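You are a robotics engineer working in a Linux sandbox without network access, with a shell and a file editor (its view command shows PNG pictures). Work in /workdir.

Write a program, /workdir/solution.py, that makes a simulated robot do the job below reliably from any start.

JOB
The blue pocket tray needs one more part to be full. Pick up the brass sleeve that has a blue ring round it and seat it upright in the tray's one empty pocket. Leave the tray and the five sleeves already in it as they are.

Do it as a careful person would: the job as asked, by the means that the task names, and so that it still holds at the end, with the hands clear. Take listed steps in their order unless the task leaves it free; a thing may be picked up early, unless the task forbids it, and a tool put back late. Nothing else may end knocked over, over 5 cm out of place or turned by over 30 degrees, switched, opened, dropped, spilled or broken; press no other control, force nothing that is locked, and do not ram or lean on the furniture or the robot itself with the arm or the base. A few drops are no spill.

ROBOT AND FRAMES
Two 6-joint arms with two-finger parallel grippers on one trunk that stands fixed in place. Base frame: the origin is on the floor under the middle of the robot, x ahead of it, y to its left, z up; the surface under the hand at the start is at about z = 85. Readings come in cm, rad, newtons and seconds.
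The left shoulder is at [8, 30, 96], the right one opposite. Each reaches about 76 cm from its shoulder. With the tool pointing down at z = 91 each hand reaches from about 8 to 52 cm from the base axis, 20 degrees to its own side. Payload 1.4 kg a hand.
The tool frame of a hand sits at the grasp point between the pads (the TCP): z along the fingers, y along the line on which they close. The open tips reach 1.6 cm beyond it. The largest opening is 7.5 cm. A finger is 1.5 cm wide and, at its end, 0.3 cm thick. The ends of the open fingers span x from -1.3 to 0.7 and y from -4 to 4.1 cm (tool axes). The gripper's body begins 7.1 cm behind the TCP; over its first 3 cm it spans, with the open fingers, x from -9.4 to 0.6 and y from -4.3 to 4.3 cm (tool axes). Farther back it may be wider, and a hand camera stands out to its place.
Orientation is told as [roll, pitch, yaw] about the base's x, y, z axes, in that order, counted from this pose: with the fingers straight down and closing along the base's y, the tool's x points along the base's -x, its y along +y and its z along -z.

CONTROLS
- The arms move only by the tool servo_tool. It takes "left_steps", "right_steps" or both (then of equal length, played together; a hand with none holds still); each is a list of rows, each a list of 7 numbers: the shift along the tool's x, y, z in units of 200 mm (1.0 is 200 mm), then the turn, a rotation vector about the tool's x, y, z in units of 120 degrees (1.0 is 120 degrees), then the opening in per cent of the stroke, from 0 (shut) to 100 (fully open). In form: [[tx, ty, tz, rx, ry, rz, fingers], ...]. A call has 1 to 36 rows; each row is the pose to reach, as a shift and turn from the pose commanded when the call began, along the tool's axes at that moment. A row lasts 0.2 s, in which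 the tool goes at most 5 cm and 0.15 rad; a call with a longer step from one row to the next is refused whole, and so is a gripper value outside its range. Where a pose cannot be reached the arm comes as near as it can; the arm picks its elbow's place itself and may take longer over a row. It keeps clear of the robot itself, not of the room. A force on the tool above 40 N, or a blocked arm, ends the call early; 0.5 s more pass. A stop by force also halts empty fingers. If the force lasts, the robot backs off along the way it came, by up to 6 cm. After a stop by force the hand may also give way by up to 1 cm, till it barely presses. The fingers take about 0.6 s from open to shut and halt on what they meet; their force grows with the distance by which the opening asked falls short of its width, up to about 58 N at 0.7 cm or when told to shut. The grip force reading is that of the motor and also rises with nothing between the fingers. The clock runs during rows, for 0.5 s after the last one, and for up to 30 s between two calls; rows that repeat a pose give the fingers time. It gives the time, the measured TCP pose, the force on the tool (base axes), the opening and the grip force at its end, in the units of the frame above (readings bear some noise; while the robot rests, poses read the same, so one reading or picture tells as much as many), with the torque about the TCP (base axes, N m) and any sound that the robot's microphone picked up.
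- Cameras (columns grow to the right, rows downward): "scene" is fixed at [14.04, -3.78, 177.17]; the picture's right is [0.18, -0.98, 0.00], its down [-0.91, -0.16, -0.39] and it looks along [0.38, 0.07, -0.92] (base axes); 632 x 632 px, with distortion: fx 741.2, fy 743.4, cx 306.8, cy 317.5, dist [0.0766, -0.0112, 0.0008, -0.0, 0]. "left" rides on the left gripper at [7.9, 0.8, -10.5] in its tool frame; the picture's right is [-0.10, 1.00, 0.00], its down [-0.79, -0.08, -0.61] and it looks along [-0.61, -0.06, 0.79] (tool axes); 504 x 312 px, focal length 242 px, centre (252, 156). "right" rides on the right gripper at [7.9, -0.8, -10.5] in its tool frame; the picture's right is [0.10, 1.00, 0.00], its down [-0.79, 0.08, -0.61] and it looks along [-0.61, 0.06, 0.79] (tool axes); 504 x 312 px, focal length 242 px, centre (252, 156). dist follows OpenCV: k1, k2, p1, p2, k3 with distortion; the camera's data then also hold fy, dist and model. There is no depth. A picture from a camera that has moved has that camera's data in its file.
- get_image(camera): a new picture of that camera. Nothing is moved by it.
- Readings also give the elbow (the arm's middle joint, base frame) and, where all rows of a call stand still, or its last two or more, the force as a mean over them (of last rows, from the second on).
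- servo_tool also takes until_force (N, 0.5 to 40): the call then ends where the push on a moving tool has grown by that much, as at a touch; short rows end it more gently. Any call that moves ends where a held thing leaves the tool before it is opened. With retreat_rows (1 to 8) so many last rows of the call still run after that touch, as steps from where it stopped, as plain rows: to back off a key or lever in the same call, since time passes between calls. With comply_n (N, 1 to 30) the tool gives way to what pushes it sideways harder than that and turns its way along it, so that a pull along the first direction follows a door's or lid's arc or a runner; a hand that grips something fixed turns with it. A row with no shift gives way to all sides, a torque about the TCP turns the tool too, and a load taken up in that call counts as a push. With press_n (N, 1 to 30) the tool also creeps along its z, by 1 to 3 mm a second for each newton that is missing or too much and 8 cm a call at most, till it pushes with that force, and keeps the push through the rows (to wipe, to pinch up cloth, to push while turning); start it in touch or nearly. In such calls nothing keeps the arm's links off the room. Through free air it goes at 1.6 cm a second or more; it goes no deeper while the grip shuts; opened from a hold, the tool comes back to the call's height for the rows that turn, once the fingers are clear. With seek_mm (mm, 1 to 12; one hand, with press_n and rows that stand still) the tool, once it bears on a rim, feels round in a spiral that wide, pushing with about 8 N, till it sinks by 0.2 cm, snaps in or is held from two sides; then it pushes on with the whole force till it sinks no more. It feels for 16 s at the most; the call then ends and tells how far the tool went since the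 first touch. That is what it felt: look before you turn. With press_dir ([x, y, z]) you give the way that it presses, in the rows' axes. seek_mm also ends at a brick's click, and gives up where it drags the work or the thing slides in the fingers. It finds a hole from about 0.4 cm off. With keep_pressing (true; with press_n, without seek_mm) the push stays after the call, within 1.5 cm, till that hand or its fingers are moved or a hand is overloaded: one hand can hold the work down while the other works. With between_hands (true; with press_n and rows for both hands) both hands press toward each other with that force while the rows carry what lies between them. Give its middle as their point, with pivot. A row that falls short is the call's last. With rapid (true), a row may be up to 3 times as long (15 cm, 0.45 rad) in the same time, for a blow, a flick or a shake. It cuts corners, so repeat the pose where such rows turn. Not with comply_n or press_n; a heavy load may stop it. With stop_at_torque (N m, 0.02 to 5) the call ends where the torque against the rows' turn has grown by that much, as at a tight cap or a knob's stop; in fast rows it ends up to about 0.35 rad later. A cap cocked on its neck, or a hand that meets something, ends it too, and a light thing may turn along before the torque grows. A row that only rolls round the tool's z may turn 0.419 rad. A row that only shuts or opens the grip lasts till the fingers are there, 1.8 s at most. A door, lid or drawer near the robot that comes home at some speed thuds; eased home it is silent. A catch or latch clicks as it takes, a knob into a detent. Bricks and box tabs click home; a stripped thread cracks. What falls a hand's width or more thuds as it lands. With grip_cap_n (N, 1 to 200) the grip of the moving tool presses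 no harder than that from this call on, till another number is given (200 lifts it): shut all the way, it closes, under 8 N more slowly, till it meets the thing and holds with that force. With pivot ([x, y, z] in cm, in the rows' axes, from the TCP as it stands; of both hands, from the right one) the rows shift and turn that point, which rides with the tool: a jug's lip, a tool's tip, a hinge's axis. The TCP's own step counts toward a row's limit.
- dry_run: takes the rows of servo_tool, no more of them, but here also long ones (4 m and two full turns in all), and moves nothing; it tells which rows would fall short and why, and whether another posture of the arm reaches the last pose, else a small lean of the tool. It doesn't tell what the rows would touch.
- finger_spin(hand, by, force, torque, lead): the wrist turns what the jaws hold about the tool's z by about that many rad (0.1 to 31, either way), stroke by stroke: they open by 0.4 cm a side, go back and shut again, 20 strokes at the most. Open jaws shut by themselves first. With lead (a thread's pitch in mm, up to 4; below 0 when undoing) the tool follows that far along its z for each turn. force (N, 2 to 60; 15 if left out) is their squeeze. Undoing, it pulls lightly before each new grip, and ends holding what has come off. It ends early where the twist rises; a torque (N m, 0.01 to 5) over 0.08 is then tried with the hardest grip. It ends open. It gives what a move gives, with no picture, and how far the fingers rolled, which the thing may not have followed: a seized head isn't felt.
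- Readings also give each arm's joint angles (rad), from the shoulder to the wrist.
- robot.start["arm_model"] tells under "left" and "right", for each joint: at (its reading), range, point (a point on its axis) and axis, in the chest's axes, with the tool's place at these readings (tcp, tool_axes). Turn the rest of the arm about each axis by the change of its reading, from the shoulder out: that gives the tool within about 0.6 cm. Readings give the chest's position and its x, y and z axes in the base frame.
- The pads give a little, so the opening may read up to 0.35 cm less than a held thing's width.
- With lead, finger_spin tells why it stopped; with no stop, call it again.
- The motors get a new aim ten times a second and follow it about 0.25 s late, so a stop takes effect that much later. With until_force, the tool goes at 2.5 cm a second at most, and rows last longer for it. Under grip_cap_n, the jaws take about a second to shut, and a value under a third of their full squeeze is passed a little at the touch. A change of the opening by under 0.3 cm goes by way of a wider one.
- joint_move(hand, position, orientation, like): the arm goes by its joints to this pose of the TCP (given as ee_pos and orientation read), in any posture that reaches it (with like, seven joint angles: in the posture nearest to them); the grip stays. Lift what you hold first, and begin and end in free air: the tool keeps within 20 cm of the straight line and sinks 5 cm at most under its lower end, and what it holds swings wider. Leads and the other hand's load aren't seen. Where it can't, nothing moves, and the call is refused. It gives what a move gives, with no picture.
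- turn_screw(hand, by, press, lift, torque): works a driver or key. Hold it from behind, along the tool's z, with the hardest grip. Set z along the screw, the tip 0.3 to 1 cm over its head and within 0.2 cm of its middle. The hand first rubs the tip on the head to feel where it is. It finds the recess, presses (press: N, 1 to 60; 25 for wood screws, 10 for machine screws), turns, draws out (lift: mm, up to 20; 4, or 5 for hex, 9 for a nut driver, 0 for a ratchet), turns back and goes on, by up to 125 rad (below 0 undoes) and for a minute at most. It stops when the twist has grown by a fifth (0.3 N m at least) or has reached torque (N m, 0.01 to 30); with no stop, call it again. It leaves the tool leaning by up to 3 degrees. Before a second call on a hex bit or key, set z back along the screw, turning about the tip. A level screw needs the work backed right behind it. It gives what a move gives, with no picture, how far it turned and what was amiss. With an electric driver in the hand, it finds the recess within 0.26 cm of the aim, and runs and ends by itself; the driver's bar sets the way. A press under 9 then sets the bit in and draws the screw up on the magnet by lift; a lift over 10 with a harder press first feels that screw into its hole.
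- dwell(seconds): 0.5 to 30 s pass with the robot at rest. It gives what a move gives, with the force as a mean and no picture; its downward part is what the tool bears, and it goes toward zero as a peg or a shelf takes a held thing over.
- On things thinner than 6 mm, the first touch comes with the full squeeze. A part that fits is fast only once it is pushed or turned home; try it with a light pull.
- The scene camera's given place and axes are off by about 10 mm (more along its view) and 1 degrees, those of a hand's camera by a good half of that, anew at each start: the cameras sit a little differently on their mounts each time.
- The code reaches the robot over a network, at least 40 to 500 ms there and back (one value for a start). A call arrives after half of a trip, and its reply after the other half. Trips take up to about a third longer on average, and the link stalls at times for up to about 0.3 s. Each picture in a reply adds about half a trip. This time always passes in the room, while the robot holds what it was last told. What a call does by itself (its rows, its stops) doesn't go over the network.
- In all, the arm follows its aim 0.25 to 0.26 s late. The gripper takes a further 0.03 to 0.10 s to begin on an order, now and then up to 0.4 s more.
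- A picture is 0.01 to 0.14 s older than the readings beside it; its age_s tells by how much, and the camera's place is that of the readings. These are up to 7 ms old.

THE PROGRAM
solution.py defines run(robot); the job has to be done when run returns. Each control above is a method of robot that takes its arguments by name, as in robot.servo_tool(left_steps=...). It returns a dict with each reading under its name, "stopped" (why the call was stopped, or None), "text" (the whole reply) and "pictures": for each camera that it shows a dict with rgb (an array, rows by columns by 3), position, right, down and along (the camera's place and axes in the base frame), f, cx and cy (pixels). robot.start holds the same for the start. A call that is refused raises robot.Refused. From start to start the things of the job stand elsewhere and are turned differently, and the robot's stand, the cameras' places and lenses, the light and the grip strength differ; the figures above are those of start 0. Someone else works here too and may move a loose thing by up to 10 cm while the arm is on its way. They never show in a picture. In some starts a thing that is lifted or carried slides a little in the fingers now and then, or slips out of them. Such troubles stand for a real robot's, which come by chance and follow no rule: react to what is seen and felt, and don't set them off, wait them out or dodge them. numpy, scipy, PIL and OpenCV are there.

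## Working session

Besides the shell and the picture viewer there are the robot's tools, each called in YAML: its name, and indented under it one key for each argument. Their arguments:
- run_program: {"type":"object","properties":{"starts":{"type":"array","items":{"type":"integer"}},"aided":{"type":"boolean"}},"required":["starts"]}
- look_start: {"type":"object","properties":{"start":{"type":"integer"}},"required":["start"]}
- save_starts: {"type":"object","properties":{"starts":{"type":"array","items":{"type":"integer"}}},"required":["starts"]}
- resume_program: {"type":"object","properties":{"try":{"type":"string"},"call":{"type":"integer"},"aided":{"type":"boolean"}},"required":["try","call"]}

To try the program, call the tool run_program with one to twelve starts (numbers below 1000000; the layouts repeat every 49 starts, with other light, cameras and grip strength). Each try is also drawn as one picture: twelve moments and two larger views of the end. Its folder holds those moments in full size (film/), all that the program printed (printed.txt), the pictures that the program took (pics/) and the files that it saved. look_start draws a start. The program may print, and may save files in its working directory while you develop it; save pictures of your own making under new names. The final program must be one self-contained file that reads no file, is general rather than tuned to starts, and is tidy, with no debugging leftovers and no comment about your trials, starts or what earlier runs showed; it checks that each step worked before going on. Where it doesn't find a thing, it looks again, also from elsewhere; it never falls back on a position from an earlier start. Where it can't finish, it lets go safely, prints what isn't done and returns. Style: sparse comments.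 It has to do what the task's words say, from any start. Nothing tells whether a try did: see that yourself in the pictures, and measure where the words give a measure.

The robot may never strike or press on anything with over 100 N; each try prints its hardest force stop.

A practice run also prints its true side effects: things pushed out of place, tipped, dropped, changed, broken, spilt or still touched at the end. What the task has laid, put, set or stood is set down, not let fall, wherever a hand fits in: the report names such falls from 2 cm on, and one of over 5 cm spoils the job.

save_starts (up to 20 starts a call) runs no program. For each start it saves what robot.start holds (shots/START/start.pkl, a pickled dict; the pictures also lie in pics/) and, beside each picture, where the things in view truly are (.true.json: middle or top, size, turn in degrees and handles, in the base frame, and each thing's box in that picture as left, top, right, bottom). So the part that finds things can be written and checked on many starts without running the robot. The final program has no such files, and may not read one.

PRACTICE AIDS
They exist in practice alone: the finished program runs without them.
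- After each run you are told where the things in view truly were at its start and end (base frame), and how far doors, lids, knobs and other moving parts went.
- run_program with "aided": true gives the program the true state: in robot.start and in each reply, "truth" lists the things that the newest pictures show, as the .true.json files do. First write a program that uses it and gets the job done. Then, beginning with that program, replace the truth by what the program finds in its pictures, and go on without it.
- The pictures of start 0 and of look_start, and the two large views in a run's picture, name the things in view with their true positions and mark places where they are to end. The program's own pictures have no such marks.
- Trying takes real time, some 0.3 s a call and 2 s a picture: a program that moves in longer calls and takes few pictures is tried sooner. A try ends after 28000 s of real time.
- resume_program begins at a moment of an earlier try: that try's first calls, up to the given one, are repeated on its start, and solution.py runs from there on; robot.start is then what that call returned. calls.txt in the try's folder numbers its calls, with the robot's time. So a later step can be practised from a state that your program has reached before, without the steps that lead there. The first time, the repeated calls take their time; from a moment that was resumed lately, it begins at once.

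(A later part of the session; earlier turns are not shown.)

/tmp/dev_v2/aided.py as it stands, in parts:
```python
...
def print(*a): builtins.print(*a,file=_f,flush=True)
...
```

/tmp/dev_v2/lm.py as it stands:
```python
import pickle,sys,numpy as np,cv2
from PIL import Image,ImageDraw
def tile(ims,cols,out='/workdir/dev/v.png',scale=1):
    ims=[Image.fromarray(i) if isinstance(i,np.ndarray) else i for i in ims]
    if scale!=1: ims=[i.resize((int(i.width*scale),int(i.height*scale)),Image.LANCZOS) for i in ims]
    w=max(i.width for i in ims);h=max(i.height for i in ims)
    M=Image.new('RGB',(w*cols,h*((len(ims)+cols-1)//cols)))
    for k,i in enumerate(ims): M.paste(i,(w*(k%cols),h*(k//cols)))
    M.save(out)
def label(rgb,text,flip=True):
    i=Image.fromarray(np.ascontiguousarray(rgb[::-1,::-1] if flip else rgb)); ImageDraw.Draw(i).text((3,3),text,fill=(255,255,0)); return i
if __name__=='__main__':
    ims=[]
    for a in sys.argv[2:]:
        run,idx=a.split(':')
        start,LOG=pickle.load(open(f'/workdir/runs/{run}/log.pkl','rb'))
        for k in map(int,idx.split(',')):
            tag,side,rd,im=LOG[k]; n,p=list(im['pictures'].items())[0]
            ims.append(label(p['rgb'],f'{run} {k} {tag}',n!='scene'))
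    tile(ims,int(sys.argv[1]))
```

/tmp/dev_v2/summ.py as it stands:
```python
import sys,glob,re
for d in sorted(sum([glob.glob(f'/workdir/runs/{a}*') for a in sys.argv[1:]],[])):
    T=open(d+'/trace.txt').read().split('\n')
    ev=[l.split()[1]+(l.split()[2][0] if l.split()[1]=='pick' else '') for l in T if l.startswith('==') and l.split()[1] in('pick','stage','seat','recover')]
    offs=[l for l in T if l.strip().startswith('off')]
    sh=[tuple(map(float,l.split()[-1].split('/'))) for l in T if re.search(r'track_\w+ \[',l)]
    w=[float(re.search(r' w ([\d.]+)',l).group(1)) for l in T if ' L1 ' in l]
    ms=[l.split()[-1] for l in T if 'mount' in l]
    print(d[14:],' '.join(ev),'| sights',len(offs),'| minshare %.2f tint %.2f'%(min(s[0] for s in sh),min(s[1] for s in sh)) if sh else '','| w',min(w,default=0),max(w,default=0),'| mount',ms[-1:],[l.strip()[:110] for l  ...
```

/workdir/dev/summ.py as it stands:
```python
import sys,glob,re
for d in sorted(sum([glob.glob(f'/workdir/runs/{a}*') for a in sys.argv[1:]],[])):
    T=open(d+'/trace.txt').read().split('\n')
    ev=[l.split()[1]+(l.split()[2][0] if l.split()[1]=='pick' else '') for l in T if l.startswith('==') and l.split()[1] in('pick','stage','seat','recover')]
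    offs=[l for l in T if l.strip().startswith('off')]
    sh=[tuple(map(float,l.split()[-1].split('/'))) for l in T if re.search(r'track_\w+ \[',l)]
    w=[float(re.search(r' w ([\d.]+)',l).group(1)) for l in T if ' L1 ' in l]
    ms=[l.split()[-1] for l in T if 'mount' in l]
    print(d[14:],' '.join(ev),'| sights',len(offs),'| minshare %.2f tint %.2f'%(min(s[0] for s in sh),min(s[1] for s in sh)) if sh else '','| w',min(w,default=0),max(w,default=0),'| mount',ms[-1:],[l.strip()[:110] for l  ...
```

run_program:
  starts: [588,590,591,593,598,601,603,604,607,614,615,623]

```text
start 588: the program ran to its end; ended at 129 s after 64 calls; force stops 0; side effects: none; picture: runs/026_start588/film.png
truly, at the start (base frame, cm): blue-ringed brass sleeve middle [60.3, -18.5, 88.2], turned -56.0 degrees; front middle pocket top [45.0, 15.0, 85.6], turned -90.0 degrees; turned brass sleeve middle [45.0, 22.5, 88.9], turned -90.0 degrees; turned brass sleeve middle [52.8, 22.5, 88.9], turned -74.0 degrees; pocket tray middle [48.9, 15.0, 85.8], turned -90.0 degrees; turned brass sleeve middle [45.0, 7.5, 88.9], turned -90.0 degrees; turned brass sleeve middle [52.8, 15.0, 88.9], turned -90.0 degrees; turned brass sleeve middle [52.8, 7.5, 88.9], turned -27.0 degrees; offcut tin middle [71.0, -48.5, 88.0], turned -90.0 degrees; brass offcut middle [71.0, -48.5, 85.7], turned -90.0 degrees; parts scale tare button middle [62.8, -1.5, 86.9], slid to -0.0 (shut 0.0, open 0.2); brass offcut middle [73.0, -48.9, 85.7], turned -82.0 degrees; cleaning cloth middle [76.0, -17.0, 85.3], its own corners [[69.3, -11.1, 85.1], [69.2, -11.7, 85.3], [69.6, -11.6, 85.4], [69.9, -11.2, 85.6]], 27% lying open; gauge plunger middle [76.0, -36.0, 105.2], slid to -0.0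 (shut 0.0, open 5.2); spanner middle [69.5, -62.0, 85.4], turned -86.0 degrees
truly, at the end (base frame, cm): blue-ringed brass sleeve middle [45.1, 14.9, 88.8], turned 2.0 degrees; front middle pocket top [45.0, 15.0, 85.6], turned -90.0 degrees; turned brass sleeve middle [45.0, 22.5, 88.9], turned -90.0 degrees; turned brass sleeve middle [52.8, 22.5, 88.9], turned -74.0 degrees; pocket tray middle [48.9, 15.0, 85.8], turned -90.0 degrees; turned brass sleeve middle [52.8, 15.0, 88.9], turned -90.0 degrees; turned brass sleeve middle [45.0, 7.5, 88.9], turned -90.0 degrees; turned brass sleeve middle [52.8, 7.5, 88.9], turned -27.0 degrees
truly, parts that move: parts scale tare button slides from 0 (shut) to 2 (open) mm: -0 at the start, -0 to -0 on the way, -0 at the end; gauge plunger slides from 0 (shut) to 52 (open) mm: -0 at the start, -0 to -0 on the way, -0 at the end; ram out button slides from 0 (shut) to 4 (open) mm: -0 at the start, -0 to -0 on the way, -0 at the end
The sleeve is seated in the pocket.

start 590: the program ran to its end; ended at 159 s after 64 calls; force stops 0; side effects: none; picture: runs/026_start590/film.png
truly, at the start (base frame, cm): blue-ringed brass sleeve middle [75.3, -0.8, 88.2], turned 60.0 degrees; front middle pocket top [60.1, 27.9, 85.6], turned -90.0 degrees; turned brass sleeve middle [60.1, 35.4, 88.9], turned -90.0 degrees; turned brass sleeve middle [60.1, 20.4, 88.9], turned -90.0 degrees; pocket tray middle [64.0, 27.9, 85.8], turned -90.0 degrees; turned brass sleeve middle [67.9, 27.9, 88.9], turned -90.0 degrees; turned brass sleeve middle [67.9, 35.4, 88.9], turned -74.0 degrees; turned brass sleeve middle [67.9, 20.4, 88.9], turned -27.0 degrees; parts scale tare button middle [77.9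, 11.4, 86.9], slid to -0.0 (shut 0.0, open 0.2)
truly, at the end (base frame, cm): blue-ringed brass sleeve middle [60.3, 27.8, 88.8], turned 92.0 degrees; front middle pocket top [60.1, 27.9, 85.6], turned -90.0 degrees; turned brass sleeve middle [60.1, 35.4, 88.9], turned -90.0 degrees; turned brass sleeve middle [60.1, 20.4, 88.9], turned -90.0 degrees; pocket tray middle [64.0, 27.9, 85.8], turned -90.0 degrees; turned brass sleeve middle [67.9, 27.9, 88.9], turned -90.0 degrees; turned brass sleeve middle [67.9, 35.4, 88.9], turned -74.0 degrees; turned brass sleeve middle [67.9, 20.4, 88.9], turned -27.0 degrees
truly, parts that move: parts scale tare button slides from 0 (shut) to 2 (open) mm: -0 at the start, -0 to -0 on the way, -0 at the end; ram out button slides from 0 (shut) to 4 (open) mm: -0 at the start, -0 to -0 on the way, -0 at the end; ram back button slides from 0 (shut) to 4 (open) mm: -0 at the start, -0 to -0 on the way, -0 at the end; slide back button slides from 0 (shut) to 4 (open) mm: -0 at the start, -0 to -0 on the way, -0 at the end; cycle start button slides from 0 (shut) to 4 (open) mm: -0 at the start, -0 to -0 on the way, -0 at the end; clamp release button slides from 0 (shut) to 4 (open) mm: -0 at the start, -0 to -0 on the way, -0 at the end; slide out button slides from 0 (shut) to 4 (open) mm: -0 at the start, -0 to -0 on the way, -0 at the end; clamp button slides from 0 (shut) to 4 (open) mm: -0 at the start, -0 to -0 on the way, -0 at the end
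The sleeve is seated in the pocket.

start 591: the program ran to its end; ended at 127 s after 64 calls; force stops 0; side effects: none; picture: runs/026_start591/film.png
truly, at the start (base frame, cm): blue-ringed brass sleeve middle [64.9, 2.4, 88.2], turned -79.0 degrees; front middle pocket top [55.1, 20.1, 85.6], turned -90.0 degrees; turned brass sleeve middle [55.1, 27.6, 88.9], turned -90.0 degrees; pocket tray middle [59.0, 20.1, 85.8], turned -90.0 degrees; turned brass sleeve middle [62.9, 27.6, 88.9], turned -74.0 degrees; turned brass sleeve middle [55.1, 12.6, 88.9], turned -90.0 degrees; turned brass sleeve middle [62.9, 20.1, 88.9], turned -90.0 degrees; turned brass sleeve middle [62.9, 12.6, 88.9], turned -27.0 degrees; brass offcut middle [74.0, -48.1, 85.7], turned -98.0 degrees; offcut tin middle [76.0, -48.5, 88.0], turned -90.0 degrees; brass offcut middle [76.0, -48.5, 85.7], turned -90.0 degrees; brass offcut middle [78.0, -48.9, 85.7], turned -82.0 degrees; parts scale tare button middle [72.9, 3.6, 86.9], slid to -0.0 (shut 0.0, open 0.2); cleaning cloth middle [81.0, -17.0, 85.3], its own corners [[74.3, -11.1, 85.1], [74.2, -11.7, 85.3], [74.6, -11.6, 85.4], [74.9, -11.2, 85.6]], 27% lying open; gauge plunger middle [81.0, -36.0, 105.2], slid to -0.0 (shut 0.0, open 5.2)
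truly, at the end (base frame, cm): blue-ringed brass sleeve middle [55.3, 20.0, 88.8], turned -45.0 degrees; front middle pocket top [55.1, 20.1, 85.6], turned -90.0 degrees; turned brass sleeve middle [55.1, 27.6, 88.9], turned -90.0 degrees; turned brass sleeve middle [55.1, 12.6, 88.9], turned -90.0 degrees; pocket tray middle [59.0, 20.1, 85.8], turned -90.0 degrees; turned brass sleeve middle [62.9, 27.6, 88.9], turned -74.0 degrees; turned brass sleeve middle [62.9, 20.1, 88.9], turned -90.0 degrees; turned brass sleeve middle [62.9, 12.6, 88.9], turned -27.0 degrees
truly, parts that move: parts scale tare button slides from 0 (shut) to 2 (open) mm: -0 at the start, -0 to -0 on the way, -0 at the end; gauge plunger slides from 0 (shut) to 52 (open) mm: -0 at the start, -0 to -0 on the way, -0 at the end; ram back button slides from 0 (shut) to 4 (open) mm: -0 at the start, -0 to -0 on the way, -0 at the end; slide out button slides from 0 (shut) to 4 (open) mm: -0 at the start, -0 to -0 on the way, -0 at the end; ram out button slides from 0 (shut) to 4 (open) mm: -0 at the start, -0 to -0 on the way, -0 at the end; slide back button slides from 0 (shut) to 4 (open) mm: -0 at the start, -0 to -0 on the way, -0 at the end; clamp button slides from 0 (shut) to 4 (open) mm: -0 at the start, -0 to -0 on the way, -0 at the end
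The sleeve is seated in the pocket.

start 593: the program ran to its end; ended at 150 s after 70 calls; force stops 0; side effects: none; picture: runs/026_start593/film.png
truly, at the start (base frame, cm): blue-ringed brass sleeve middle [66.9, -11.7, 88.2], turned 130.0 degrees; front middle pocket top [51.9, 15.0, 85.6], turned -90.0 degrees; turned brass sleeve middle [51.9, 22.5, 88.9], turned -90.0 degrees; turned brass sleeve middle [59.7, 22.5, 88.9], turned -74.0 degrees; pocket tray middle [55.8, 15.0, 85.8], turned -90.0 degrees; turned brass sleeve middle [59.7, 15.0, 88.9], turned -90.0 degrees; turned brass sleeve middle [51.9, 7.5, 88.9], turned -90.0 degrees; turned brass sleeve middle [59.7, 7.5, 88.9], turned -27.0 degrees; offcut tin middle [76.0, -48.5, 88.0], turned -90.0 degrees; parts scale tare button middle [69.7, -1.5, 86.9], slid to -0.0 (shut 0.0, open 0.2); cleaning cloth middle [81.0, -17.0, 85.3], its own corners [[74.3, -11.1, 85.1], [74.2, -11.7, 85.3], [74.6, -11.6, 85.4], [74.9, -11.2, 85.6]], 27% lying open
truly, at the end (base frame, cm): blue-ringed brass sleeve middle [52.0, 14.9, 88.8], turned 155.0 degrees; front middle pocket top [51.9, 15.0, 85.6], turned -90.0 degrees; turned brass sleeve middle [51.9, 22.5, 88.9], turned -90.0 degrees; turned brass sleeve middle [59.7, 22.5, 88.9], turned -74.0 degrees; pocket tray middle [55.8, 15.0, 85.8], turned -90.0 degrees; turned brass sleeve middle [51.9, 7.5, 88.9], turned -90.0 degrees; turned brass sleeve middle [59.7, 15.0, 88.9], turned -90.0 degrees; turned brass sleeve middle [59.7, 7.5, 88.9], turned -27.0 degrees
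truly, parts that move: parts scale tare button slides from 0 (shut) to 2 (open) mm: -0 at the start, -0 to -0 on the way, -0 at the end; gauge plunger slides from 0 (shut) to 52 (open) mm: -0 at the start, -0 to -0 on the way, -0 at the end; slide out button slides from 0 (shut) to 4 (open) mm: -0 at the start, -0 to -0 on the way, -0 at the end; ram back button slides from 0 (shut) to 4 (open) mm: -0 at the start, -0 to -0 on the way, -0 at the end; clamp release button slides from 0 (shut) to 4 (open) mm: -0 at the start, -0 to -0 on the way, -0 at the end; feeder emergency stop slides from 0 (shut) to 8 (open) mm: 0 at the start, 0 to 0 on the way, 0 at the end; slide back button slides from 0 (shut) to 4 (open) mm: -0 at the start, -0 to -0 on the way, -0 at the end
The sleeve is seated in the pocket.

start 598: the program ran to its end; ended at 127 s after 64 calls; force stops 0; side effects: none; picture: runs/026_start598/film.png
truly, at the start (base frame, cm): blue-ringed brass sleeve middle [61.1, -2.3, 88.2], turned -90.0 degrees; front middle pocket top [51.5, 20.0, 85.6], turned -90.0 degrees; turned brass sleeve middle [51.5, 27.5, 88.9], turned -90.0 degrees; pocket tray middle [55.4, 20.0, 85.8], turned -90.0 degrees; turned brass sleeve middle [59.3, 27.5, 88.9], turned -74.0 degrees; turned brass sleeve middle [51.5, 12.5, 88.9], turned -90.0 degrees; turned brass sleeve middle [59.3, 20.0, 88.9], turned -90.0 degrees; turned brass sleeve middle [59.3, 12.5, 88.9], turned -27.0 degrees; parts scale tare button middle [69.3, 3.5, 86.9], slid to -0.0 (shut 0.0, open 0.2); parts scale middle [77.9, 9.0, 85.9], turned -90.0 degrees; offcut tin middle [81.0, -43.5, 88.0], turned -90.0 degrees
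truly, at the end (base frame, cm): blue-ringed brass sleeve middle [51.7, 20.0, 88.8], turned -51.0 degrees; front middle pocket top [51.5, 20.0, 85.6], turned -90.0 degrees; turned brass sleeve middle [51.5, 27.5, 88.9], turned -90.0 degrees; turned brass sleeve middle [51.5, 12.5, 88.9], turned -90.0 degrees; turned brass sleeve middle [59.3, 27.5, 88.9], turned -74.0 degrees; pocket tray middle [55.4, 20.0, 85.8], turned -90.0 degrees; turned brass sleeve middle [59.3, 20.0, 88.9], turned -90.0 degrees; turned brass sleeve middle [59.3, 12.5, 88.9], turned -27.0 degrees
truly, parts that move: parts scale tare button slides from 0 (shut) to 2 (open) mm: -0 at the start, -0 to -0 on the way, -0 at the end; gauge plunger slides from 0 (shut) to 52 (open) mm: -0 at the start, -0 to -0 on the way, -0 at the end; ram back button slides from 0 (shut) to 4 (open) mm: -0 at the start, -0 to -0 on the way, -0 at the end; ram out button slides from 0 (shut) to 4 (open) mm: -0 at the start, -0 to -0 on the way, -0 at the end; slide out button slides from 0 (shut) to 4 (open) mm: -0 at the start, -0 to -0 on the way, -0 at the end; slide back button slides from 0 (shut) to 4 (open) mm: -0 at the start, -0 to -0 on the way, -0 at the end
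The sleeve is seated in the pocket.

start 601: the program ran to its end; ended at 133 s after 63 calls; force stops 0; side effects: none; picture: runs/026_start601/film.png
truly, at the start (base frame, cm): blue-ringed brass sleeve middle [66.0, 0.6, 88.2], turned 160.0 degrees; front middle pocket top [55.1, 30.3, 85.6], turned -90.0 degrees; turned brass sleeve middle [55.1, 22.8, 88.9], turned -90.0 degrees; turned brass sleeve middle [55.1, 37.8, 88.9], turned -90.0 degrees; pocket tray middle [59.0, 30.3, 85.8], turned -90.0 degrees; turned brass sleeve middle [62.9, 30.3, 88.9], turned -90.0 degrees; turned brass sleeve middle [62.9, 22.8, 88.9], turned -27.0 degrees; turned brass sleeve middle [62.9, 37.8, 88.9], turned -74.0 degrees; parts scale tare button middle [72.9, 13.8, 86.9], slid to -0.0 (shut 0.0, open 0.2); parts scale middle [81.5, 19.3, 85.9], turned -90.0 degrees; cleaning cloth middle [81.0, -17.0, 85.3], its own corners [[74.3, -11.1, 85.1], [74.2, -11.7, 85.3], [74.6, -11.6, 85.4], [74.9, -11.2, 85.6]], 27% lying open
truly, at the end (base frame, cm): blue-ringed brass sleeve middle [55.3, 30.2, 88.8], turned -174.0 degrees; front middle pocket top [55.1, 30.3, 85.6], turned -90.0 degrees; turned brass sleeve middle [55.1, 37.8, 88.9], turned -90.0 degrees; turned brass sleeve middle [55.1, 22.8, 88.9], turned -90.0 degrees; pocket tray middle [59.0, 30.3, 85.8], turned -90.0 degrees; turned brass sleeve middle [62.9, 30.3, 88.9], turned -90.0 degrees; turned brass sleeve middle [62.9, 37.8, 88.9], turned -74.0 degrees; turned brass sleeve middle [62.9, 22.8, 88.9], turned -27.0 degrees
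truly, parts that move: parts scale tare button slides from 0 (shut) to 2 (open) mm: -0 at the start, -0 to -0 on the way, -0 at the end; slide back button slides from 0 (shut) to 4 (open) mm: -0 at the start, -0 to -0 on the way, -0 at the end; slide out button slides from 0 (shut) to 4 (open) mm: -0 at the start, -0 to -0 on the way, -0 at the end; ram back button slides from 0 (shut) to 4 (open) mm: -0 at the start, -0 to -0 on the way, -0 at the end; ram out button slides from 0 (shut) to 4 (open) mm: -0 at the start, -0 to -0 on the way, -0 at the end; clamp button slides from 0 (shut) to 4 (open) mm: -0 at the start, -0 to -0 on the way, -0 at the end; cycle start button slides from 0 (shut) to 4 (open) mm: -0 at the start, -0 to -0 on the way, -0 at the end; clamp release button slides from 0 (shut) to 4 (open) mm: -0 at the start, -0 to -0 on the way, -0 at the end
The sleeve is seated in the pocket.

start 603: the program ran to its end; ended at 83 s after 38 calls; force stops 0; side effects: none; picture: runs/026_start603/film.png
truly, at the start (base frame, cm): blue-ringed brass sleeve middle [48.1, -13.8, 88.2], turned -40.0 degrees; front middle pocket top [41.5, 15.0, 85.6], turned -90.0 degrees; turned brass sleeve middle [41.5, 22.5, 88.9], turned -90.0 degrees; turned brass sleeve middle [49.3, 22.5, 88.9], turned -74.0 degrees; pocket tray middle [45.4, 15.0, 85.8], turned -90.0 degrees; turned brass sleeve middle [49.3, 15.0, 88.9], turned -90.0 degrees; turned brass sleeve middle [41.5, 7.5, 88.9], turned -90.0 degrees; turned brass sleeve middle [49.3, 7.5, 88.9], turned -27.0 degrees; parts scale tare button middle [59.3, -1.5, 86.9], slid to -0.0 (shut 0.0, open 0.2); offcut tin middle [71.0, -48.5, 88.0], turned -90.0 degrees; cleaning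 cloth middle [76.0, -17.0, 85.3], its own corners [[69.3, -11.1, 85.1], [69.2, -11.7, 85.3], [69.6, -11.6, 85.4], [69.9, -11.2, 85.6]], 27% lying open; parts scale middle [67.9, 4.0, 85.9], turned -90.0 degrees; spanner middle [69.5, -62.0, 85.4], turned -86.0 degrees
truly, at the end (base frame, cm): blue-ringed brass sleeve middle [41.7, 14.9, 88.8], turned -1.0 degrees; front middle pocket top [41.5, 15.0, 85.6], turned -90.0 degrees; turned brass sleeve middle [41.5, 22.5, 88.9], turned -90.0 degrees; turned brass sleeve middle [49.3, 22.5, 88.9], turned -74.0 degrees; pocket tray middle [45.4, 15.0, 85.8], turned -90.0 degrees; turned brass sleeve middle [49.3, 15.0, 88.9], turned -90.0 degrees; turned brass sleeve middle [41.5, 7.5, 88.9], turned -90.0 degrees; turned brass sleeve middle [49.3, 7.5, 88.9], turned -27.0 degrees; parts scale tare button middle [59.3, -1.5, 86.9], slid to -0.0 (shut 0.0, open 0.2)
truly, parts that move: parts scale tare button slides from 0 (shut) to 2 (open) mm: -0 at the start, -0 to -0 on the way, -0 at the end; gauge plunger slides from 0 (shut) to 52 (open) mm: -0 at the start, -0 to -0 on the way, -0 at the end; ram out button slides from 0 (shut) to 4 (open) mm: -0 at the start, -0 to -0 on the way, -0 at the end; ram back button slides from 0 (shut) to 4 (open) mm: -0 at the start, -0 to -0 on the way, -0 at the end
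The sleeve is seated in the pocket.

start 604: the program ran to its end; ended at 150 s after 67 calls; force stops 0; side effects: none; picture: runs/026_start604/film.png
truly, at the start (base frame, cm): blue-ringed brass sleeve middle [71.8, -11.4, 88.2], turned -124.0 degrees; front middle pocket top [56.5, 15.0, 85.6], turned -90.0 degrees; turned brass sleeve middle [56.5, 22.5, 88.9], turned -90.0 degrees; pocket tray middle [60.4, 15.0, 85.8], turned -90.0 degrees; turned brass sleeve middle [64.3, 22.5, 88.9], turned -74.0 degrees; turned brass sleeve middle [56.5, 7.5, 88.9], turned -90.0 degrees; turned brass sleeve middle [64.3, 15.0, 88.9], turned -90.0 degrees; turned brass sleeve middle [64.3, 7.5, 88.9], turned -27.0 degrees; parts scale tare button middle [74.3, -1.5, 86.9], slid to -0.0 (shut 0.0, open 0.2)
truly, at the end (base frame, cm): blue-ringed brass sleeve middle [56.5, 14.9, 88.8], turned -68.0 degrees; front middle pocket top [56.5, 15.0, 85.6], turned -90.0 degrees; turned brass sleeve middle [56.5, 22.5, 88.9], turned -90.0 degrees; turned brass sleeve middle [64.3, 22.5, 88.9], turned -74.0 degrees; turned brass sleeve middle [56.5, 7.5, 88.9], turned -90.0 degrees; pocket tray middle [60.4, 15.0, 85.8], turned -90.0 degrees; turned brass sleeve middle [64.3, 15.0, 88.9], turned -90.0 degrees; turned brass sleeve middle [64.3, 7.5, 88.9], turned -27.0 degrees
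truly, parts that move: parts scale tare button slides from 0 (shut) to 2 (open) mm: -0 at the start, -0 to -0 on the way, -0 at the end; gauge plunger slides from 0 (shut) to 52 (open) mm: -0 at the start, -0 to -0 on the way, -0 at the end; ram out button slides from 0 (shut) to 4 (open) mm: -0 at the start, -0 to -0 on the way, -0 at the end; ram back button slides from 0 (shut) to 4 (open) mm: -0 at the start, -0 to -0 on the way, -0 at the end; feeder emergency stop slides from 0 (shut) to 8 (open) mm: 0 at the start, 0 to 0 on the way, 0 at the end; slide out button slides from 0 (shut) to 4 (open) mm: -0 at the start, -0 to -0 on the way, -0 at the end
The sleeve is seated in the pocket.

start 607: the program ran to its end; ended at 139 s after 68 calls; force stops 0; side effects: none; picture: runs/026_start607/film.png
truly, at the start (base frame, cm): blue-ringed brass sleeve middle [66.8, 2.0, 88.2], turned 28.0 degrees; front middle pocket top [60.1, 19.8, 85.6], turned -90.0 degrees; turned brass sleeve middle [60.1, 27.3, 88.9], turned -90.0 degrees; pocket tray middle [64.0, 19.8, 85.8], turned -90.0 degrees; turned brass sleeve middle [60.1, 12.3, 88.9], turned -90.0 degrees; turned brass sleeve middle [67.9, 27.3, 88.9], turned -74.0 degrees; turned brass sleeve middle [67.9, 19.8, 88.9], turned -90.0 degrees; turned brass sleeve middle [67.9, 12.3, 88.9], turned -27.0 degrees
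truly, at the end (base frame, cm): blue-ringed brass sleeve middle [60.2, 19.7, 88.8], turned 65.0 degrees; front middle pocket top [60.1, 19.8, 85.6], turned -90.0 degrees; turned brass sleeve middle [60.1, 27.3, 88.9], turned -90.0 degrees; turned brass sleeve middle [60.1, 12.3, 88.9], turned -90.0 degrees; pocket tray middle [64.0, 19.8, 85.8], turned -90.0 degrees; turned brass sleeve middle [67.9, 27.3, 88.9], turned -74.0 degrees; turned brass sleeve middle [67.9, 19.8, 88.9], turned -90.0 degrees; turned brass sleeve middle [67.9, 12.3, 88.9], turned -27.0 degrees
truly, parts that move: parts scale tare button slides from 0 (shut) to 2 (open) mm: -0 at the start, -0 to -0 on the way, -0 at the end; slide out button slides from 0 (shut) to 4 (open) mm: -0 at the start, -0 to -0 on the way, -0 at the end; ram back button slides from 0 (shut) to 4 (open) mm: -0 at the start, -0 to -0 on the way, -0 at the end; slide back button slides from 0 (shut) to 4 (open) mm: -0 at the start, -0 to -0 on the way, -0 at the end; ram out button slides from 0 (shut) to 4 (open) mm: -0 at the start, -0 to -0 on the way, -0 at the end; clamp button slides from 0 (shut) to 4 (open) mm: -0 at the start, -0 to -0 on the way, -0 at the end
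The sleeve is seated in the pocket.

start 614: the program ran to its end; ended at 154 s after 69 calls; force stops 0; side effects: none; picture: runs/026_start614/film.png
truly, at the start (base frame, cm): blue-ringed brass sleeve middle [76.1, 6.6, 88.2], turned 173.0 degrees; front middle pocket top [55.1, 34.0, 85.6], turned -90.0 degrees; turned brass sleeve middle [55.1, 26.5, 88.9], turned -90.0 degrees; turned brass sleeve middle [55.1, 41.5, 88.9], turned -90.0 degrees; pocket tray middle [59.0, 34.0, 85.8], turned -90.0 degrees; turned brass sleeve middle [62.9, 34.0, 88.9], turned -90.0 degrees; turned brass sleeve middle [62.9, 26.5, 88.9], turned -27.0 degrees; turned brass sleeve middle [62.9, 41.5, 88.9], turned -74.0 degrees; parts scale tare button middle [72.9, 17.5, 86.9], slid to -0.0 (shut 0.0, open 0.2); parts scale middle [81.5, 23.0, 85.9], turned -90.0 degrees; spanner middle [74.5, -57.0, 85.4], turned -86.0 degrees; cleaning cloth middle [81.0, -12.0, 85.3], its own corners [[74.3, -6.1, 85.1], [74.2, -6.7, 85.3], [74.6, -6.6, 85.4], [74.9, -6.2, 85.6]], 27% lying open
truly, at the end (base frame, cm): blue-ringed brass sleeve middle [55.2, 34.1, 88.8], turned -167.0 degrees; front middle pocket top [55.1, 34.0, 85.6], turned -90.0 degrees; turned brass sleeve middle [55.1, 26.5, 88.9], turned -90.0 degrees; turned brass sleeve middle [55.1, 41.5, 88.9], turned -90.0 degrees; pocket tray middle [59.0, 34.0, 85.8], turned -90.0 degrees; turned brass sleeve middle [62.9, 34.0, 88.9], turned -90.0 degrees; turned brass sleeve middle [62.9, 26.5, 88.9], turned -27.0 degrees; turned brass sleeve middle [62.9, 41.5, 88.9], turned -74.0 degrees
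truly, parts that move: parts scale tare button slides from 0 (shut) to 2 (open) mm: -0 at the start, -0 to -0 on the way, -0 at the end; slide back button slides from 0 (shut) to 4 (open) mm: -0 at the start, -0 to -0 on the way, -0 at the end; cycle start button slides from 0 (shut) to 4 (open) mm: -0 at the start, -0 to -0 on the way, -0 at the end; slide out button slides from 0 (shut) to 4 (open) mm: -0 at the start, -0 to -0 on the way, -0 at the end; ram back button slides from 0 (shut) to 4 (open) mm: -0 at the start, -0 to -0 on the way, -0 at the end; clamp button slides from 0 (shut) to 4 (open) mm: -0 at the start, -0 to -0 on the way, -0 at the end; ram out button slides from 0 (shut) to 4 (open) mm: -0 at the start, -0 to -0 on the way, -0 at the end; clamp release button slides from 0 (shut) to 4 (open) mm: -0 at the start, -0 to -0 on the way, -0 at the end
The sleeve is seated in the pocket.

start 615: the program ran to its end; ended at 137 s after 68 calls; force stops 0; side effects: none; picture: runs/026_start615/film.png
truly, at the start (base frame, cm): blue-ringed brass sleeve middle [60.1, -6.7, 88.2], turned 110.0 degrees; front middle pocket top [60.1, 16.8, 85.6], turned -90.0 degrees; turned brass sleeve middle [60.1, 24.3, 88.9], turned -90.0 degrees; pocket tray middle [64.0, 16.8, 85.8], turned -90.0 degrees; turned brass sleeve middle [67.9, 24.3, 88.9], turned -74.0 degrees; turned brass sleeve middle [60.1, 9.3, 88.9], turned -90.0 degrees; turned brass sleeve middle [67.9, 16.8, 88.9], turned -90.0 degrees; turned brass sleeve middle [67.9, 9.3, 88.9], turned -27.0 degrees
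truly, at the end (base frame, cm): blue-ringed brass sleeve middle [60.1, 16.8, 88.8], turned 157.0 degrees; front middle pocket top [60.1, 16.8, 85.6], turned -90.0 degrees; turned brass sleeve middle [60.1, 24.3, 88.9], turned -90.0 degrees; turned brass sleeve middle [60.1, 9.3, 88.9], turned -90.0 degrees; pocket tray middle [64.0, 16.8, 85.8], turned -90.0 degrees; turned brass sleeve middle [67.9, 24.3, 88.9], turned -74.0 degrees; turned brass sleeve middle [67.9, 16.8, 88.9], turned -90.0 degrees
truly, parts that move: parts scale tare button slides from 0 (shut) to 2 (open) mm: -0 at the start, -0 to -0 on the way, -0 at the end; slide out button slides from 0 (shut) to 4 (open) mm: -0 at the start, -0 to -0 on the way, -0 at the end; ram back button slides from 0 (shut) to 4 (open) mm: -0 at the start, -0 to -0 on the way, -0 at the end; slide back button slides from 0 (shut) to 4 (open) mm: -0 at the start, -0 to -0 on the way, -0 at the end; ram out button slides from 0 (shut) to 4 (open) mm: -0 at the start, -0 to -0 on the way, -0 at the end
The sleeve is seated in the pocket.

start 623: the program ran to its end; ended at 148 s after 64 calls; force stops 0; side effects: none; picture: runs/026_start623/film.png
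truly, at the start (base frame, cm): blue-ringed brass sleeve middle [76.1, 1.8, 88.2], turned -61.0 degrees; front middle pocket top [60.1, 26.9, 85.6], turned -90.0 degrees; turned brass sleeve middle [60.1, 34.4, 88.9], turned -90.0 degrees; turned brass sleeve middle [60.1, 19.4, 88.9], turned -90.0 degrees; pocket tray middle [64.0, 26.9, 85.8], turned -90.0 degrees; turned brass sleeve middle [67.9, 26.9, 88.9], turned -90.0 degrees; turned brass sleeve middle [67.9, 34.4, 88.9], turned -74.0 degrees; turned brass sleeve middle [67.9, 19.4, 88.9], turned -27.0 degrees; parts scale tare button middle [77.9, 10.4, 86.9], slid to -0.0 (shut 0.0, open 0.2); offcut tin middle [81.0, -48.5, 88.0], turned -90.0 degrees
truly, at the end (base frame, cm): blue-ringed brass sleeve middle [60.1, 26.8, 88.8], turned -43.0 degrees; front middle pocket top [60.1, 26.9, 85.6], turned -90.0 degrees; turned brass sleeve middle [60.1, 34.4, 88.9], turned -90.0 degrees; turned brass sleeve middle [60.1, 19.4, 88.9], turned -90.0 degrees; pocket tray middle [64.0, 26.9, 85.8], turned -90.0 degrees; turned brass sleeve middle [67.9, 34.4, 88.9], turned -74.0 degrees; turned brass sleeve middle [67.9, 26.9, 88.9], turned -90.0 degrees; turned brass sleeve middle [67.9, 19.4, 88.9], turned -27.0 degrees
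truly, parts that move: parts scale tare button slides from 0 (shut) to 2 (open) mm: -0 at the start, -0 to -0 on the way, -0 at the end; slide back button slides from 0 (shut) to 4 (open) mm: -0 at the start, -0 to -0 on the way, -0 at the end; slide out button slides from 0 (shut) to 4 (open) mm: -0 at the start, -0 to -0 on the way, -0 at the end; ram back button slides from 0 (shut) to 4 (open) mm: -0 at the start, -0 to -0 on the way, -0 at the end; ram out button slides from 0 (shut) to 4 (open) mm: -0 at the start, -0 to -0 on the way, -0 at the end; cycle start button slides from 0 (shut) to 4 (open) mm: -0 at the start, -0 to -0 on the way, -0 at the end; clamp button slides from 0 (shut) to 4 (open) mm: -0 at the start, -0 to -0 on the way, -0 at the end
The sleeve is seated in the pocket.
```

```bash
cd /workdir; python3 dev/summ.py 026; cat dev/ev.py; ls runs/026_start590; for d in runs/026_*; do echo $d; grep -A3 "== search_sleeve" $d/trace.txt | head -0; grep -m1 -A4 "== pick" $d/trace.txt | grep track_sleeve | head -1; done
```

```text
026_start588 pickr stage pickl seat | sights 4 | minshare 0.82 tint 0.61 | w 5.3 5.33 | mount ['0.9'] []
026_start590 pickr stage pickl seat | sights 4 | minshare 0.81 tint 0.58 | w 5.31 5.38 | mount ['0.86'] []
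026_start591 pickr stage pickl seat | sights 4 | minshare 0.80 tint 0.60 | w 5.31 5.33 | mount ['0.9'] []
026_start593 pickr stage pickl seat | sights 5 | minshare 0.82 tint 0.60 | w 5.33 5.33 | mount ['0.88'] []
026_start598 pickr stage pickl seat | sights 4 | minshare 0.74 tint 0.63 | w 5.34 5.41 | mount ['0.93'] []
026_start601 pickl stage pickl seat | sights 4 | minshare 0.81 tint 0.61 | w 5.34 5.39 | mount ['0.91'] []
026_start603 pickl seat | sights 4 | minshare 0.77 tint 0.63 | w 5.31 5.32 | mount ['0.85'] []
026_start604 pickr stage pickl seat | sights 5 | minshare 0.82 tint 0.59 | w 5.32 5.38 | mount ['0.91'] []
026_start607 pickr stage pickl seat | sights 6 | minshare 0.81 tint 0.58 | w 5.32 5.32 | mount ['0.85'] []
026_start614 pickl stage pickl seat | sights 7 | minshare 0.83 tint 0.59 | w 5.4 5.4 | mount ['0.92'] []
026_start615 pickr stage pickl seat | sights 5 | minshare 0.86 tint 0.59 | w 5.32 5.39 | mount ['0.85'] []
026_start623 pickl stage pickl seat | sights 4 | minshare 0.83 tint 0.62 | w 5.31 5.38 | mount ['0.86'] []
exec(open('/workdir/dev/lib.py').read())
import json
for d in sorted(sum([glob.glob(f'/workdir/runs/{a}*') for a in sys.argv[1:]],[])):
    start,LOG=pickle.load(open(d+'/log.pkl','rb')); n=int(d.split('start')[1])%49
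    s={'truth':json.load(open(f'/workdir/shots/{n}/pics/000_scene.true.json'))['things']}
    c=np.array(thing(s,'blue')[0]['centre']); pk=np.array(thing(s,'front middle')[0]['top'])
    prev=None; out=[]; first=None; lastfree=None; trays=[]
    for k,e in enumerate(LOG):
        if e['cam']=='scene': continue
        trays+=[np.linalg.norm((f[2][0][0]-pk)[:2]) for f in e['fits'] if f[0]=='track_tray' and f[2]]
        F=[f for f in e['fits'] if 'sleeve' in f[0] and f[2]]
        if not F: continue
        cam,pose=F[0][1],F[0][2][0]; gap=e['reading'][e['cam']+'_grip_width']
        if gap<6:
            if first is None and lastfree is not None: first=np.linalg.norm((lastfree-c)[:2])
            r=relative(cam,(world(pose,4.3*UP),pose[1]))
            if prev is not None:
                dt=np.linalg.norm(r[0]-prev[0]); da=np.degrees(np.linalg.norm(np.cross(r[1][:,2],prev[1][:,2])))
                if dt>.2 or da>1.5: out.append(f'#{k}:{dt:.2f}cm/{da:.1f}deg')
            prev=r
        else: prev=None; lastfree=pose[0]
    print(d[14:],'pick off %.1f'%(first or -1),'tray off %.1f'%max(trays,default=-1),out)
calls.txt
film
film.png
log.pkl
pics
printed.txt
solution.py
trace.txt
runs/026_start588
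      track_sleeve [ 60.71 -18.63  84.16] lean 0.8 yaw 1 0.97/0.97
runs/026_start590
      track_sleeve [75.51 -0.92 85.82] lean 0.6 yaw -1 0.98/0.98
runs/026_start591
      track_sleeve [65.02  3.44 86.28] lean 0.6 yaw 1 0.93/0.98
runs/026_start593
      track_sleeve [ 67.55 -12.02  83.9 ] lean 1.6 yaw -0 0.97/0.94
runs/026_start598
      track_sleeve [61.67 -2.76 84.47] lean 0.8 yaw -1 0.95/0.98
runs/026_start601
      track_sleeve [66.4   0.22 85.7 ] lean 0.8 yaw 0 0.90/0.97
runs/026_start603
      track_sleeve [ 48.06 -15.66  86.5 ] lean 1.0 yaw -0 0.95/0.98
runs/026_start604
      track_sleeve [ 72.49 -11.57  84.38] lean 0.7 yaw -1 0.91/0.96
runs/026_start607
      track_sleeve [67.51  1.96 84.56] lean 1.2 yaw 0 0.90/0.97
runs/026_start614
      track_sleeve [76.96  6.52 84.58] lean 1.2 yaw -0 0.97/0.97
runs/026_start615
      track_sleeve [60.37 -5.86 85.95] lean 0.9 yaw 0 0.98/0.99
runs/026_start623
      track_sleeve [76.19  1.32 86.03] lean 1.8 yaw -1 0.93/0.95
```

View /workdir/runs/026_start590/film.png

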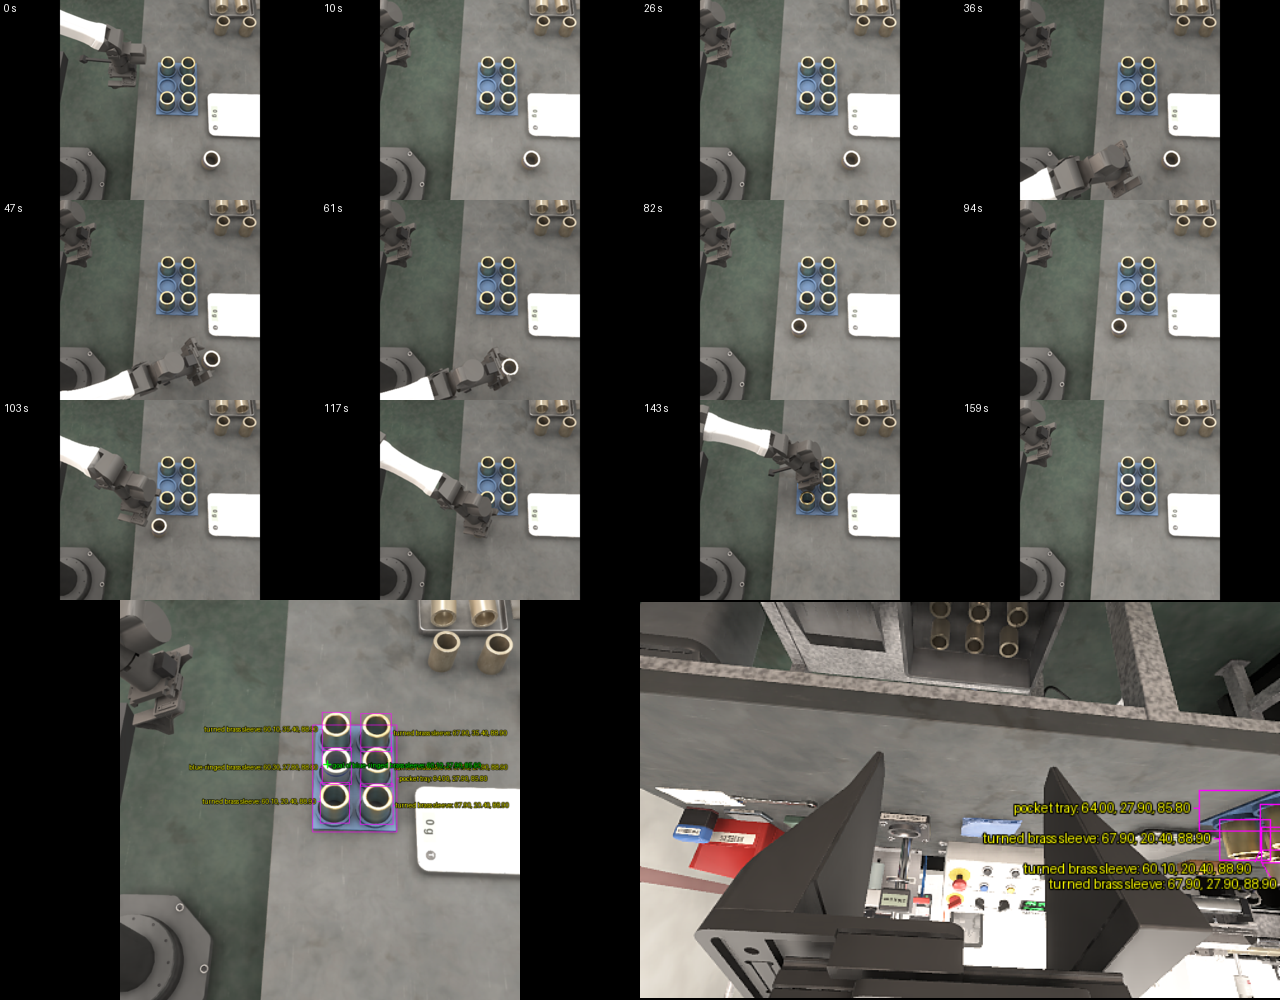

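```bash
cd /workdir; python3 dev/ev.py 026; cat dev/lib.py; cat dev/sub.py; python3 - <<'E'
import json
for n in range(49):
    T=json.load(open(f'/workdir/shots/{n}/pics/000_scene.true.json'))['things']
    s=[t for t in T if t['name'].startswith('blue')]; p=[t for t in T if 'pocket' in t['name'] and 'tray' not in t['name']]
    print(n, s and s[0]['centre'][:2], p and (p[0]['name'],p[0]['top'][:2]))
E
```

```text
026_start588 pick off 0.6 tray off 1.5 ['#20:0.32cm/2.8deg']
026_start590 pick off 0.4 tray off 0.7 []
026_start591 pick off 1.0 tray off 0.5 []
026_start593 pick off 0.8 tray off 1.1 []
026_start598 pick off 0.5 tray off 0.7 []
026_start601 pick off 0.7 tray off 0.7 []
026_start603 pick off 2.0 tray off 1.7 ['#12:0.39cm/2.3deg']
026_start604 pick off 0.8 tray off 0.8 ['#10:0.40cm/0.4deg', '#19:0.22cm/1.0deg', '#21:0.41cm/1.0deg', '#25:0.79cm/3.0deg']
026_start607 pick off 0.7 tray off 1.3 []
026_start614 pick off 0.9 tray off 0.6 []
026_start615 pick off 0.6 tray off 0.7 ['#22:0.40cm/0.3deg', '#23:0.40cm/1.6deg']
026_start623 pick off 0.2 tray off 0.7 ['#21:0.46cm/1.4deg']
import pickle,sys,glob,time,numpy as np
for _f in ('p1_motion','p2_vision','p3_models','p4_find','p5_hand','p6_job'): exec(open(f'/workdir/dev/{_f}.py').read())
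sys.path.insert(0,'/workdir/dev')
from lm import tile,label
np.set_printoptions(precision=2,suppress=True,linewidth=200)
def toolpose(s,side): return np.array(s[side+'_ee_pos']),Rot.from_euler('xyz',s[side+'_orientation']).as_matrix()@DOWN
def mount0(s,side):
    t,R=toolpose(s,side); p,A=camera_pose(s['pictures'][side]); return R.T@(p-t),R.T@A
def calib(start,side,pic):
    m=mount0(start,side); v=View(pic,m); g=(np.zeros(3),np.eye(3)); SP=np.diag([.7,.4,.7,.01,.01,.01])
    p=search(v,fingers_model,g,SP,(12,12,6,6,6,3,3,1.5)); p,q=refine(v,fingers_model,p,SP,g)
    return (local(p,m[0]),p[1].T@m[1]),q
def draw(v,rgb,items,k=2,flip=True,text=''):
    i=cv2.resize((255*(rgb/255.)**.7).astype('u1'),None,fx=k,fy=k,interpolation=cv2.INTER_CUBIC)
    for (model,pose),col in zip(items,((255,0,0),(0,255,0),(255,0,255),(0,255,255))*3):
        sh=model(local(pose,v.position))
        for u in v.project(sh.edges[:,0]@pose[1].T+pose[0]):
            x,y=np.round((u+.5)*k-.5).astype(int)
            if 0<=x<i.shape[1] and 0<=y<i.shape[0]: i[y:y+1+(k>1),x:x+1+(k>1)]=col if v.free[min(y//k,len(v.free)-1),x//k] else (90,90,0)
    return label(i,text,flip)
def thing(rep,name): return [x for x in rep['truth'] if x['name'].startswith(name)]
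def fingers_of(tool,gap):
    F=np.vstack([FINGER,[[-6,3.75,-8],[1,5.8,-8]]])
    return [world(tool,(F-[0,(7.5-gap)/2,0])*[1,s,1]) for s in (1,-1)]
def hull_of(pose): return world(pose,np.vstack([arc(z*UP,RADIUS,24)[:,0] for z in (0,HEIGHT)]))
def sub(p,*pairs):
    s=open(p).read()
    for a,b in pairs:
        assert s.count(a)==1,(p,a,s.count(a))
        s=s.replace(a,b)
    open(p,'w').write(s)
0 [60.3, -18.5] ('front middle pocket', [45.0, 15.0])
1 [58.0, 3.7] ('front middle pocket', [55.1, 22.9])
2 [75.3, -0.8] ('front middle pocket', [60.1, 27.9])
3 [64.9, 2.4] ('front middle pocket', [55.1, 20.1])
4 [57.9, -19.8] ('front middle pocket', [55.1, 15.4])
5 [66.9, -11.7] ('front middle pocket', [51.9, 15.0])
6 [67.8, -2.8] ('front middle pocket', [55.1, 21.9])
7 [66.9, -0.5] ('front middle pocket', [60.1, 24.5])
8 [53.1, -13.3] ('front middle pocket', [55.1, 19.6])
9 [46.9, 4.8] ('front middle pocket', [50.1, 29.9])
10 [61.1, -2.3] ('front middle pocket', [51.5, 20.0])
11 [60.8, -3.4] ('front middle pocket', [60.1, 21.2])
12 [56.3, 4.7] ('front middle pocket', [55.1, 28.8])
13 [66.0, 0.6] ('front middle pocket', [55.1, 30.3])
14 [52.7, 7.2] ('front middle pocket', [55.1, 29.3])
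15 [48.1, -13.8] ('front middle pocket', [41.5, 15.0])
16 [71.8, -11.4] ('front middle pocket', [56.5, 15.0])
17 [61.2, -11.3] ('front middle pocket', [55.1, 14.7])
18 [65.9, -3.1] ('front middle pocket', [55.1, 22.2])
19 [66.8, 2.0] ('front middle pocket', [60.1, 19.8])
20 [58.7, 3.2] ('front middle pocket', [55.1, 31.0])
21 [61.2, -1.5] ('front middle pocket', [55.1, 27.0])
22 [51.9, -3.1] ('front middle pocket', [55.1, 24.2])
23 [69.9, -5.3] ('front middle pocket', [55.1, 21.6])
24 [52.3, -15.5] ('front middle pocket', [52.1, 15.0])
25 [59.0, -15.1] ('front middle pocket', [55.1, 18.8])
26 [76.1, 6.6] ('front middle pocket', [55.1, 34.0])
27 [60.1, -6.7] ('front middle pocket', [60.1, 16.8])
28 [52.3, 7.7] ('front middle pocket', [50.1, 25.6])
29 [56.2, 11.1] ('front middle pocket', [55.1, 34.0])
30 [64.6, 1.5] ('front middle pocket', [55.1, 30.0])
31 [55.9, -7.4] ('front middle pocket', [50.1, 27.8])
32 [58.0, -7.5] ('front middle pocket', [50.1, 25.0])
33 [51.8, 4.4] ('front middle pocket', [55.1, 30.3])
34 [70.6, -15.4] ('front middle pocket', [55.1, 18.8])
35 [76.1, 1.8] ('front middle pocket', [60.1, 26.9])
36 [44.6, 3.1] ('front middle pocket', [50.1, 20.0])
37 [49.5, 6.5] ('front middle pocket', [55.1, 27.2])
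38 [70.0, -14.0] ('front middle pocket', [60.1, 11.6])
39 [49.7, 3.0] ('front middle pocket', [50.1, 22.6])
40 [77.0, -9.0] ('front middle pocket', [55.1, 16.4])
41 [58.4, 5.4] ('front middle pocket', [55.1, 29.9])
42 [50.6, 11.6] ('front middle pocket', [55.1, 33.7])
43 [67.5, -5.9] ('front middle pocket', [60.1, 24.0])
44 [64.4, -10.9] ('front middle pocket', [53.5, 15.0])
45 [63.3, -20.4] ('front middle pocket', [55.1, 15.2])
46 [71.9, -11.2] ('front middle pocket', [56.4, 20.0])
47 [59.0, 3.3] ('front middle pocket', [55.1, 33.8])
48 [46.7, -3.1] ('front middle pocket', [50.1, 27.6])
```

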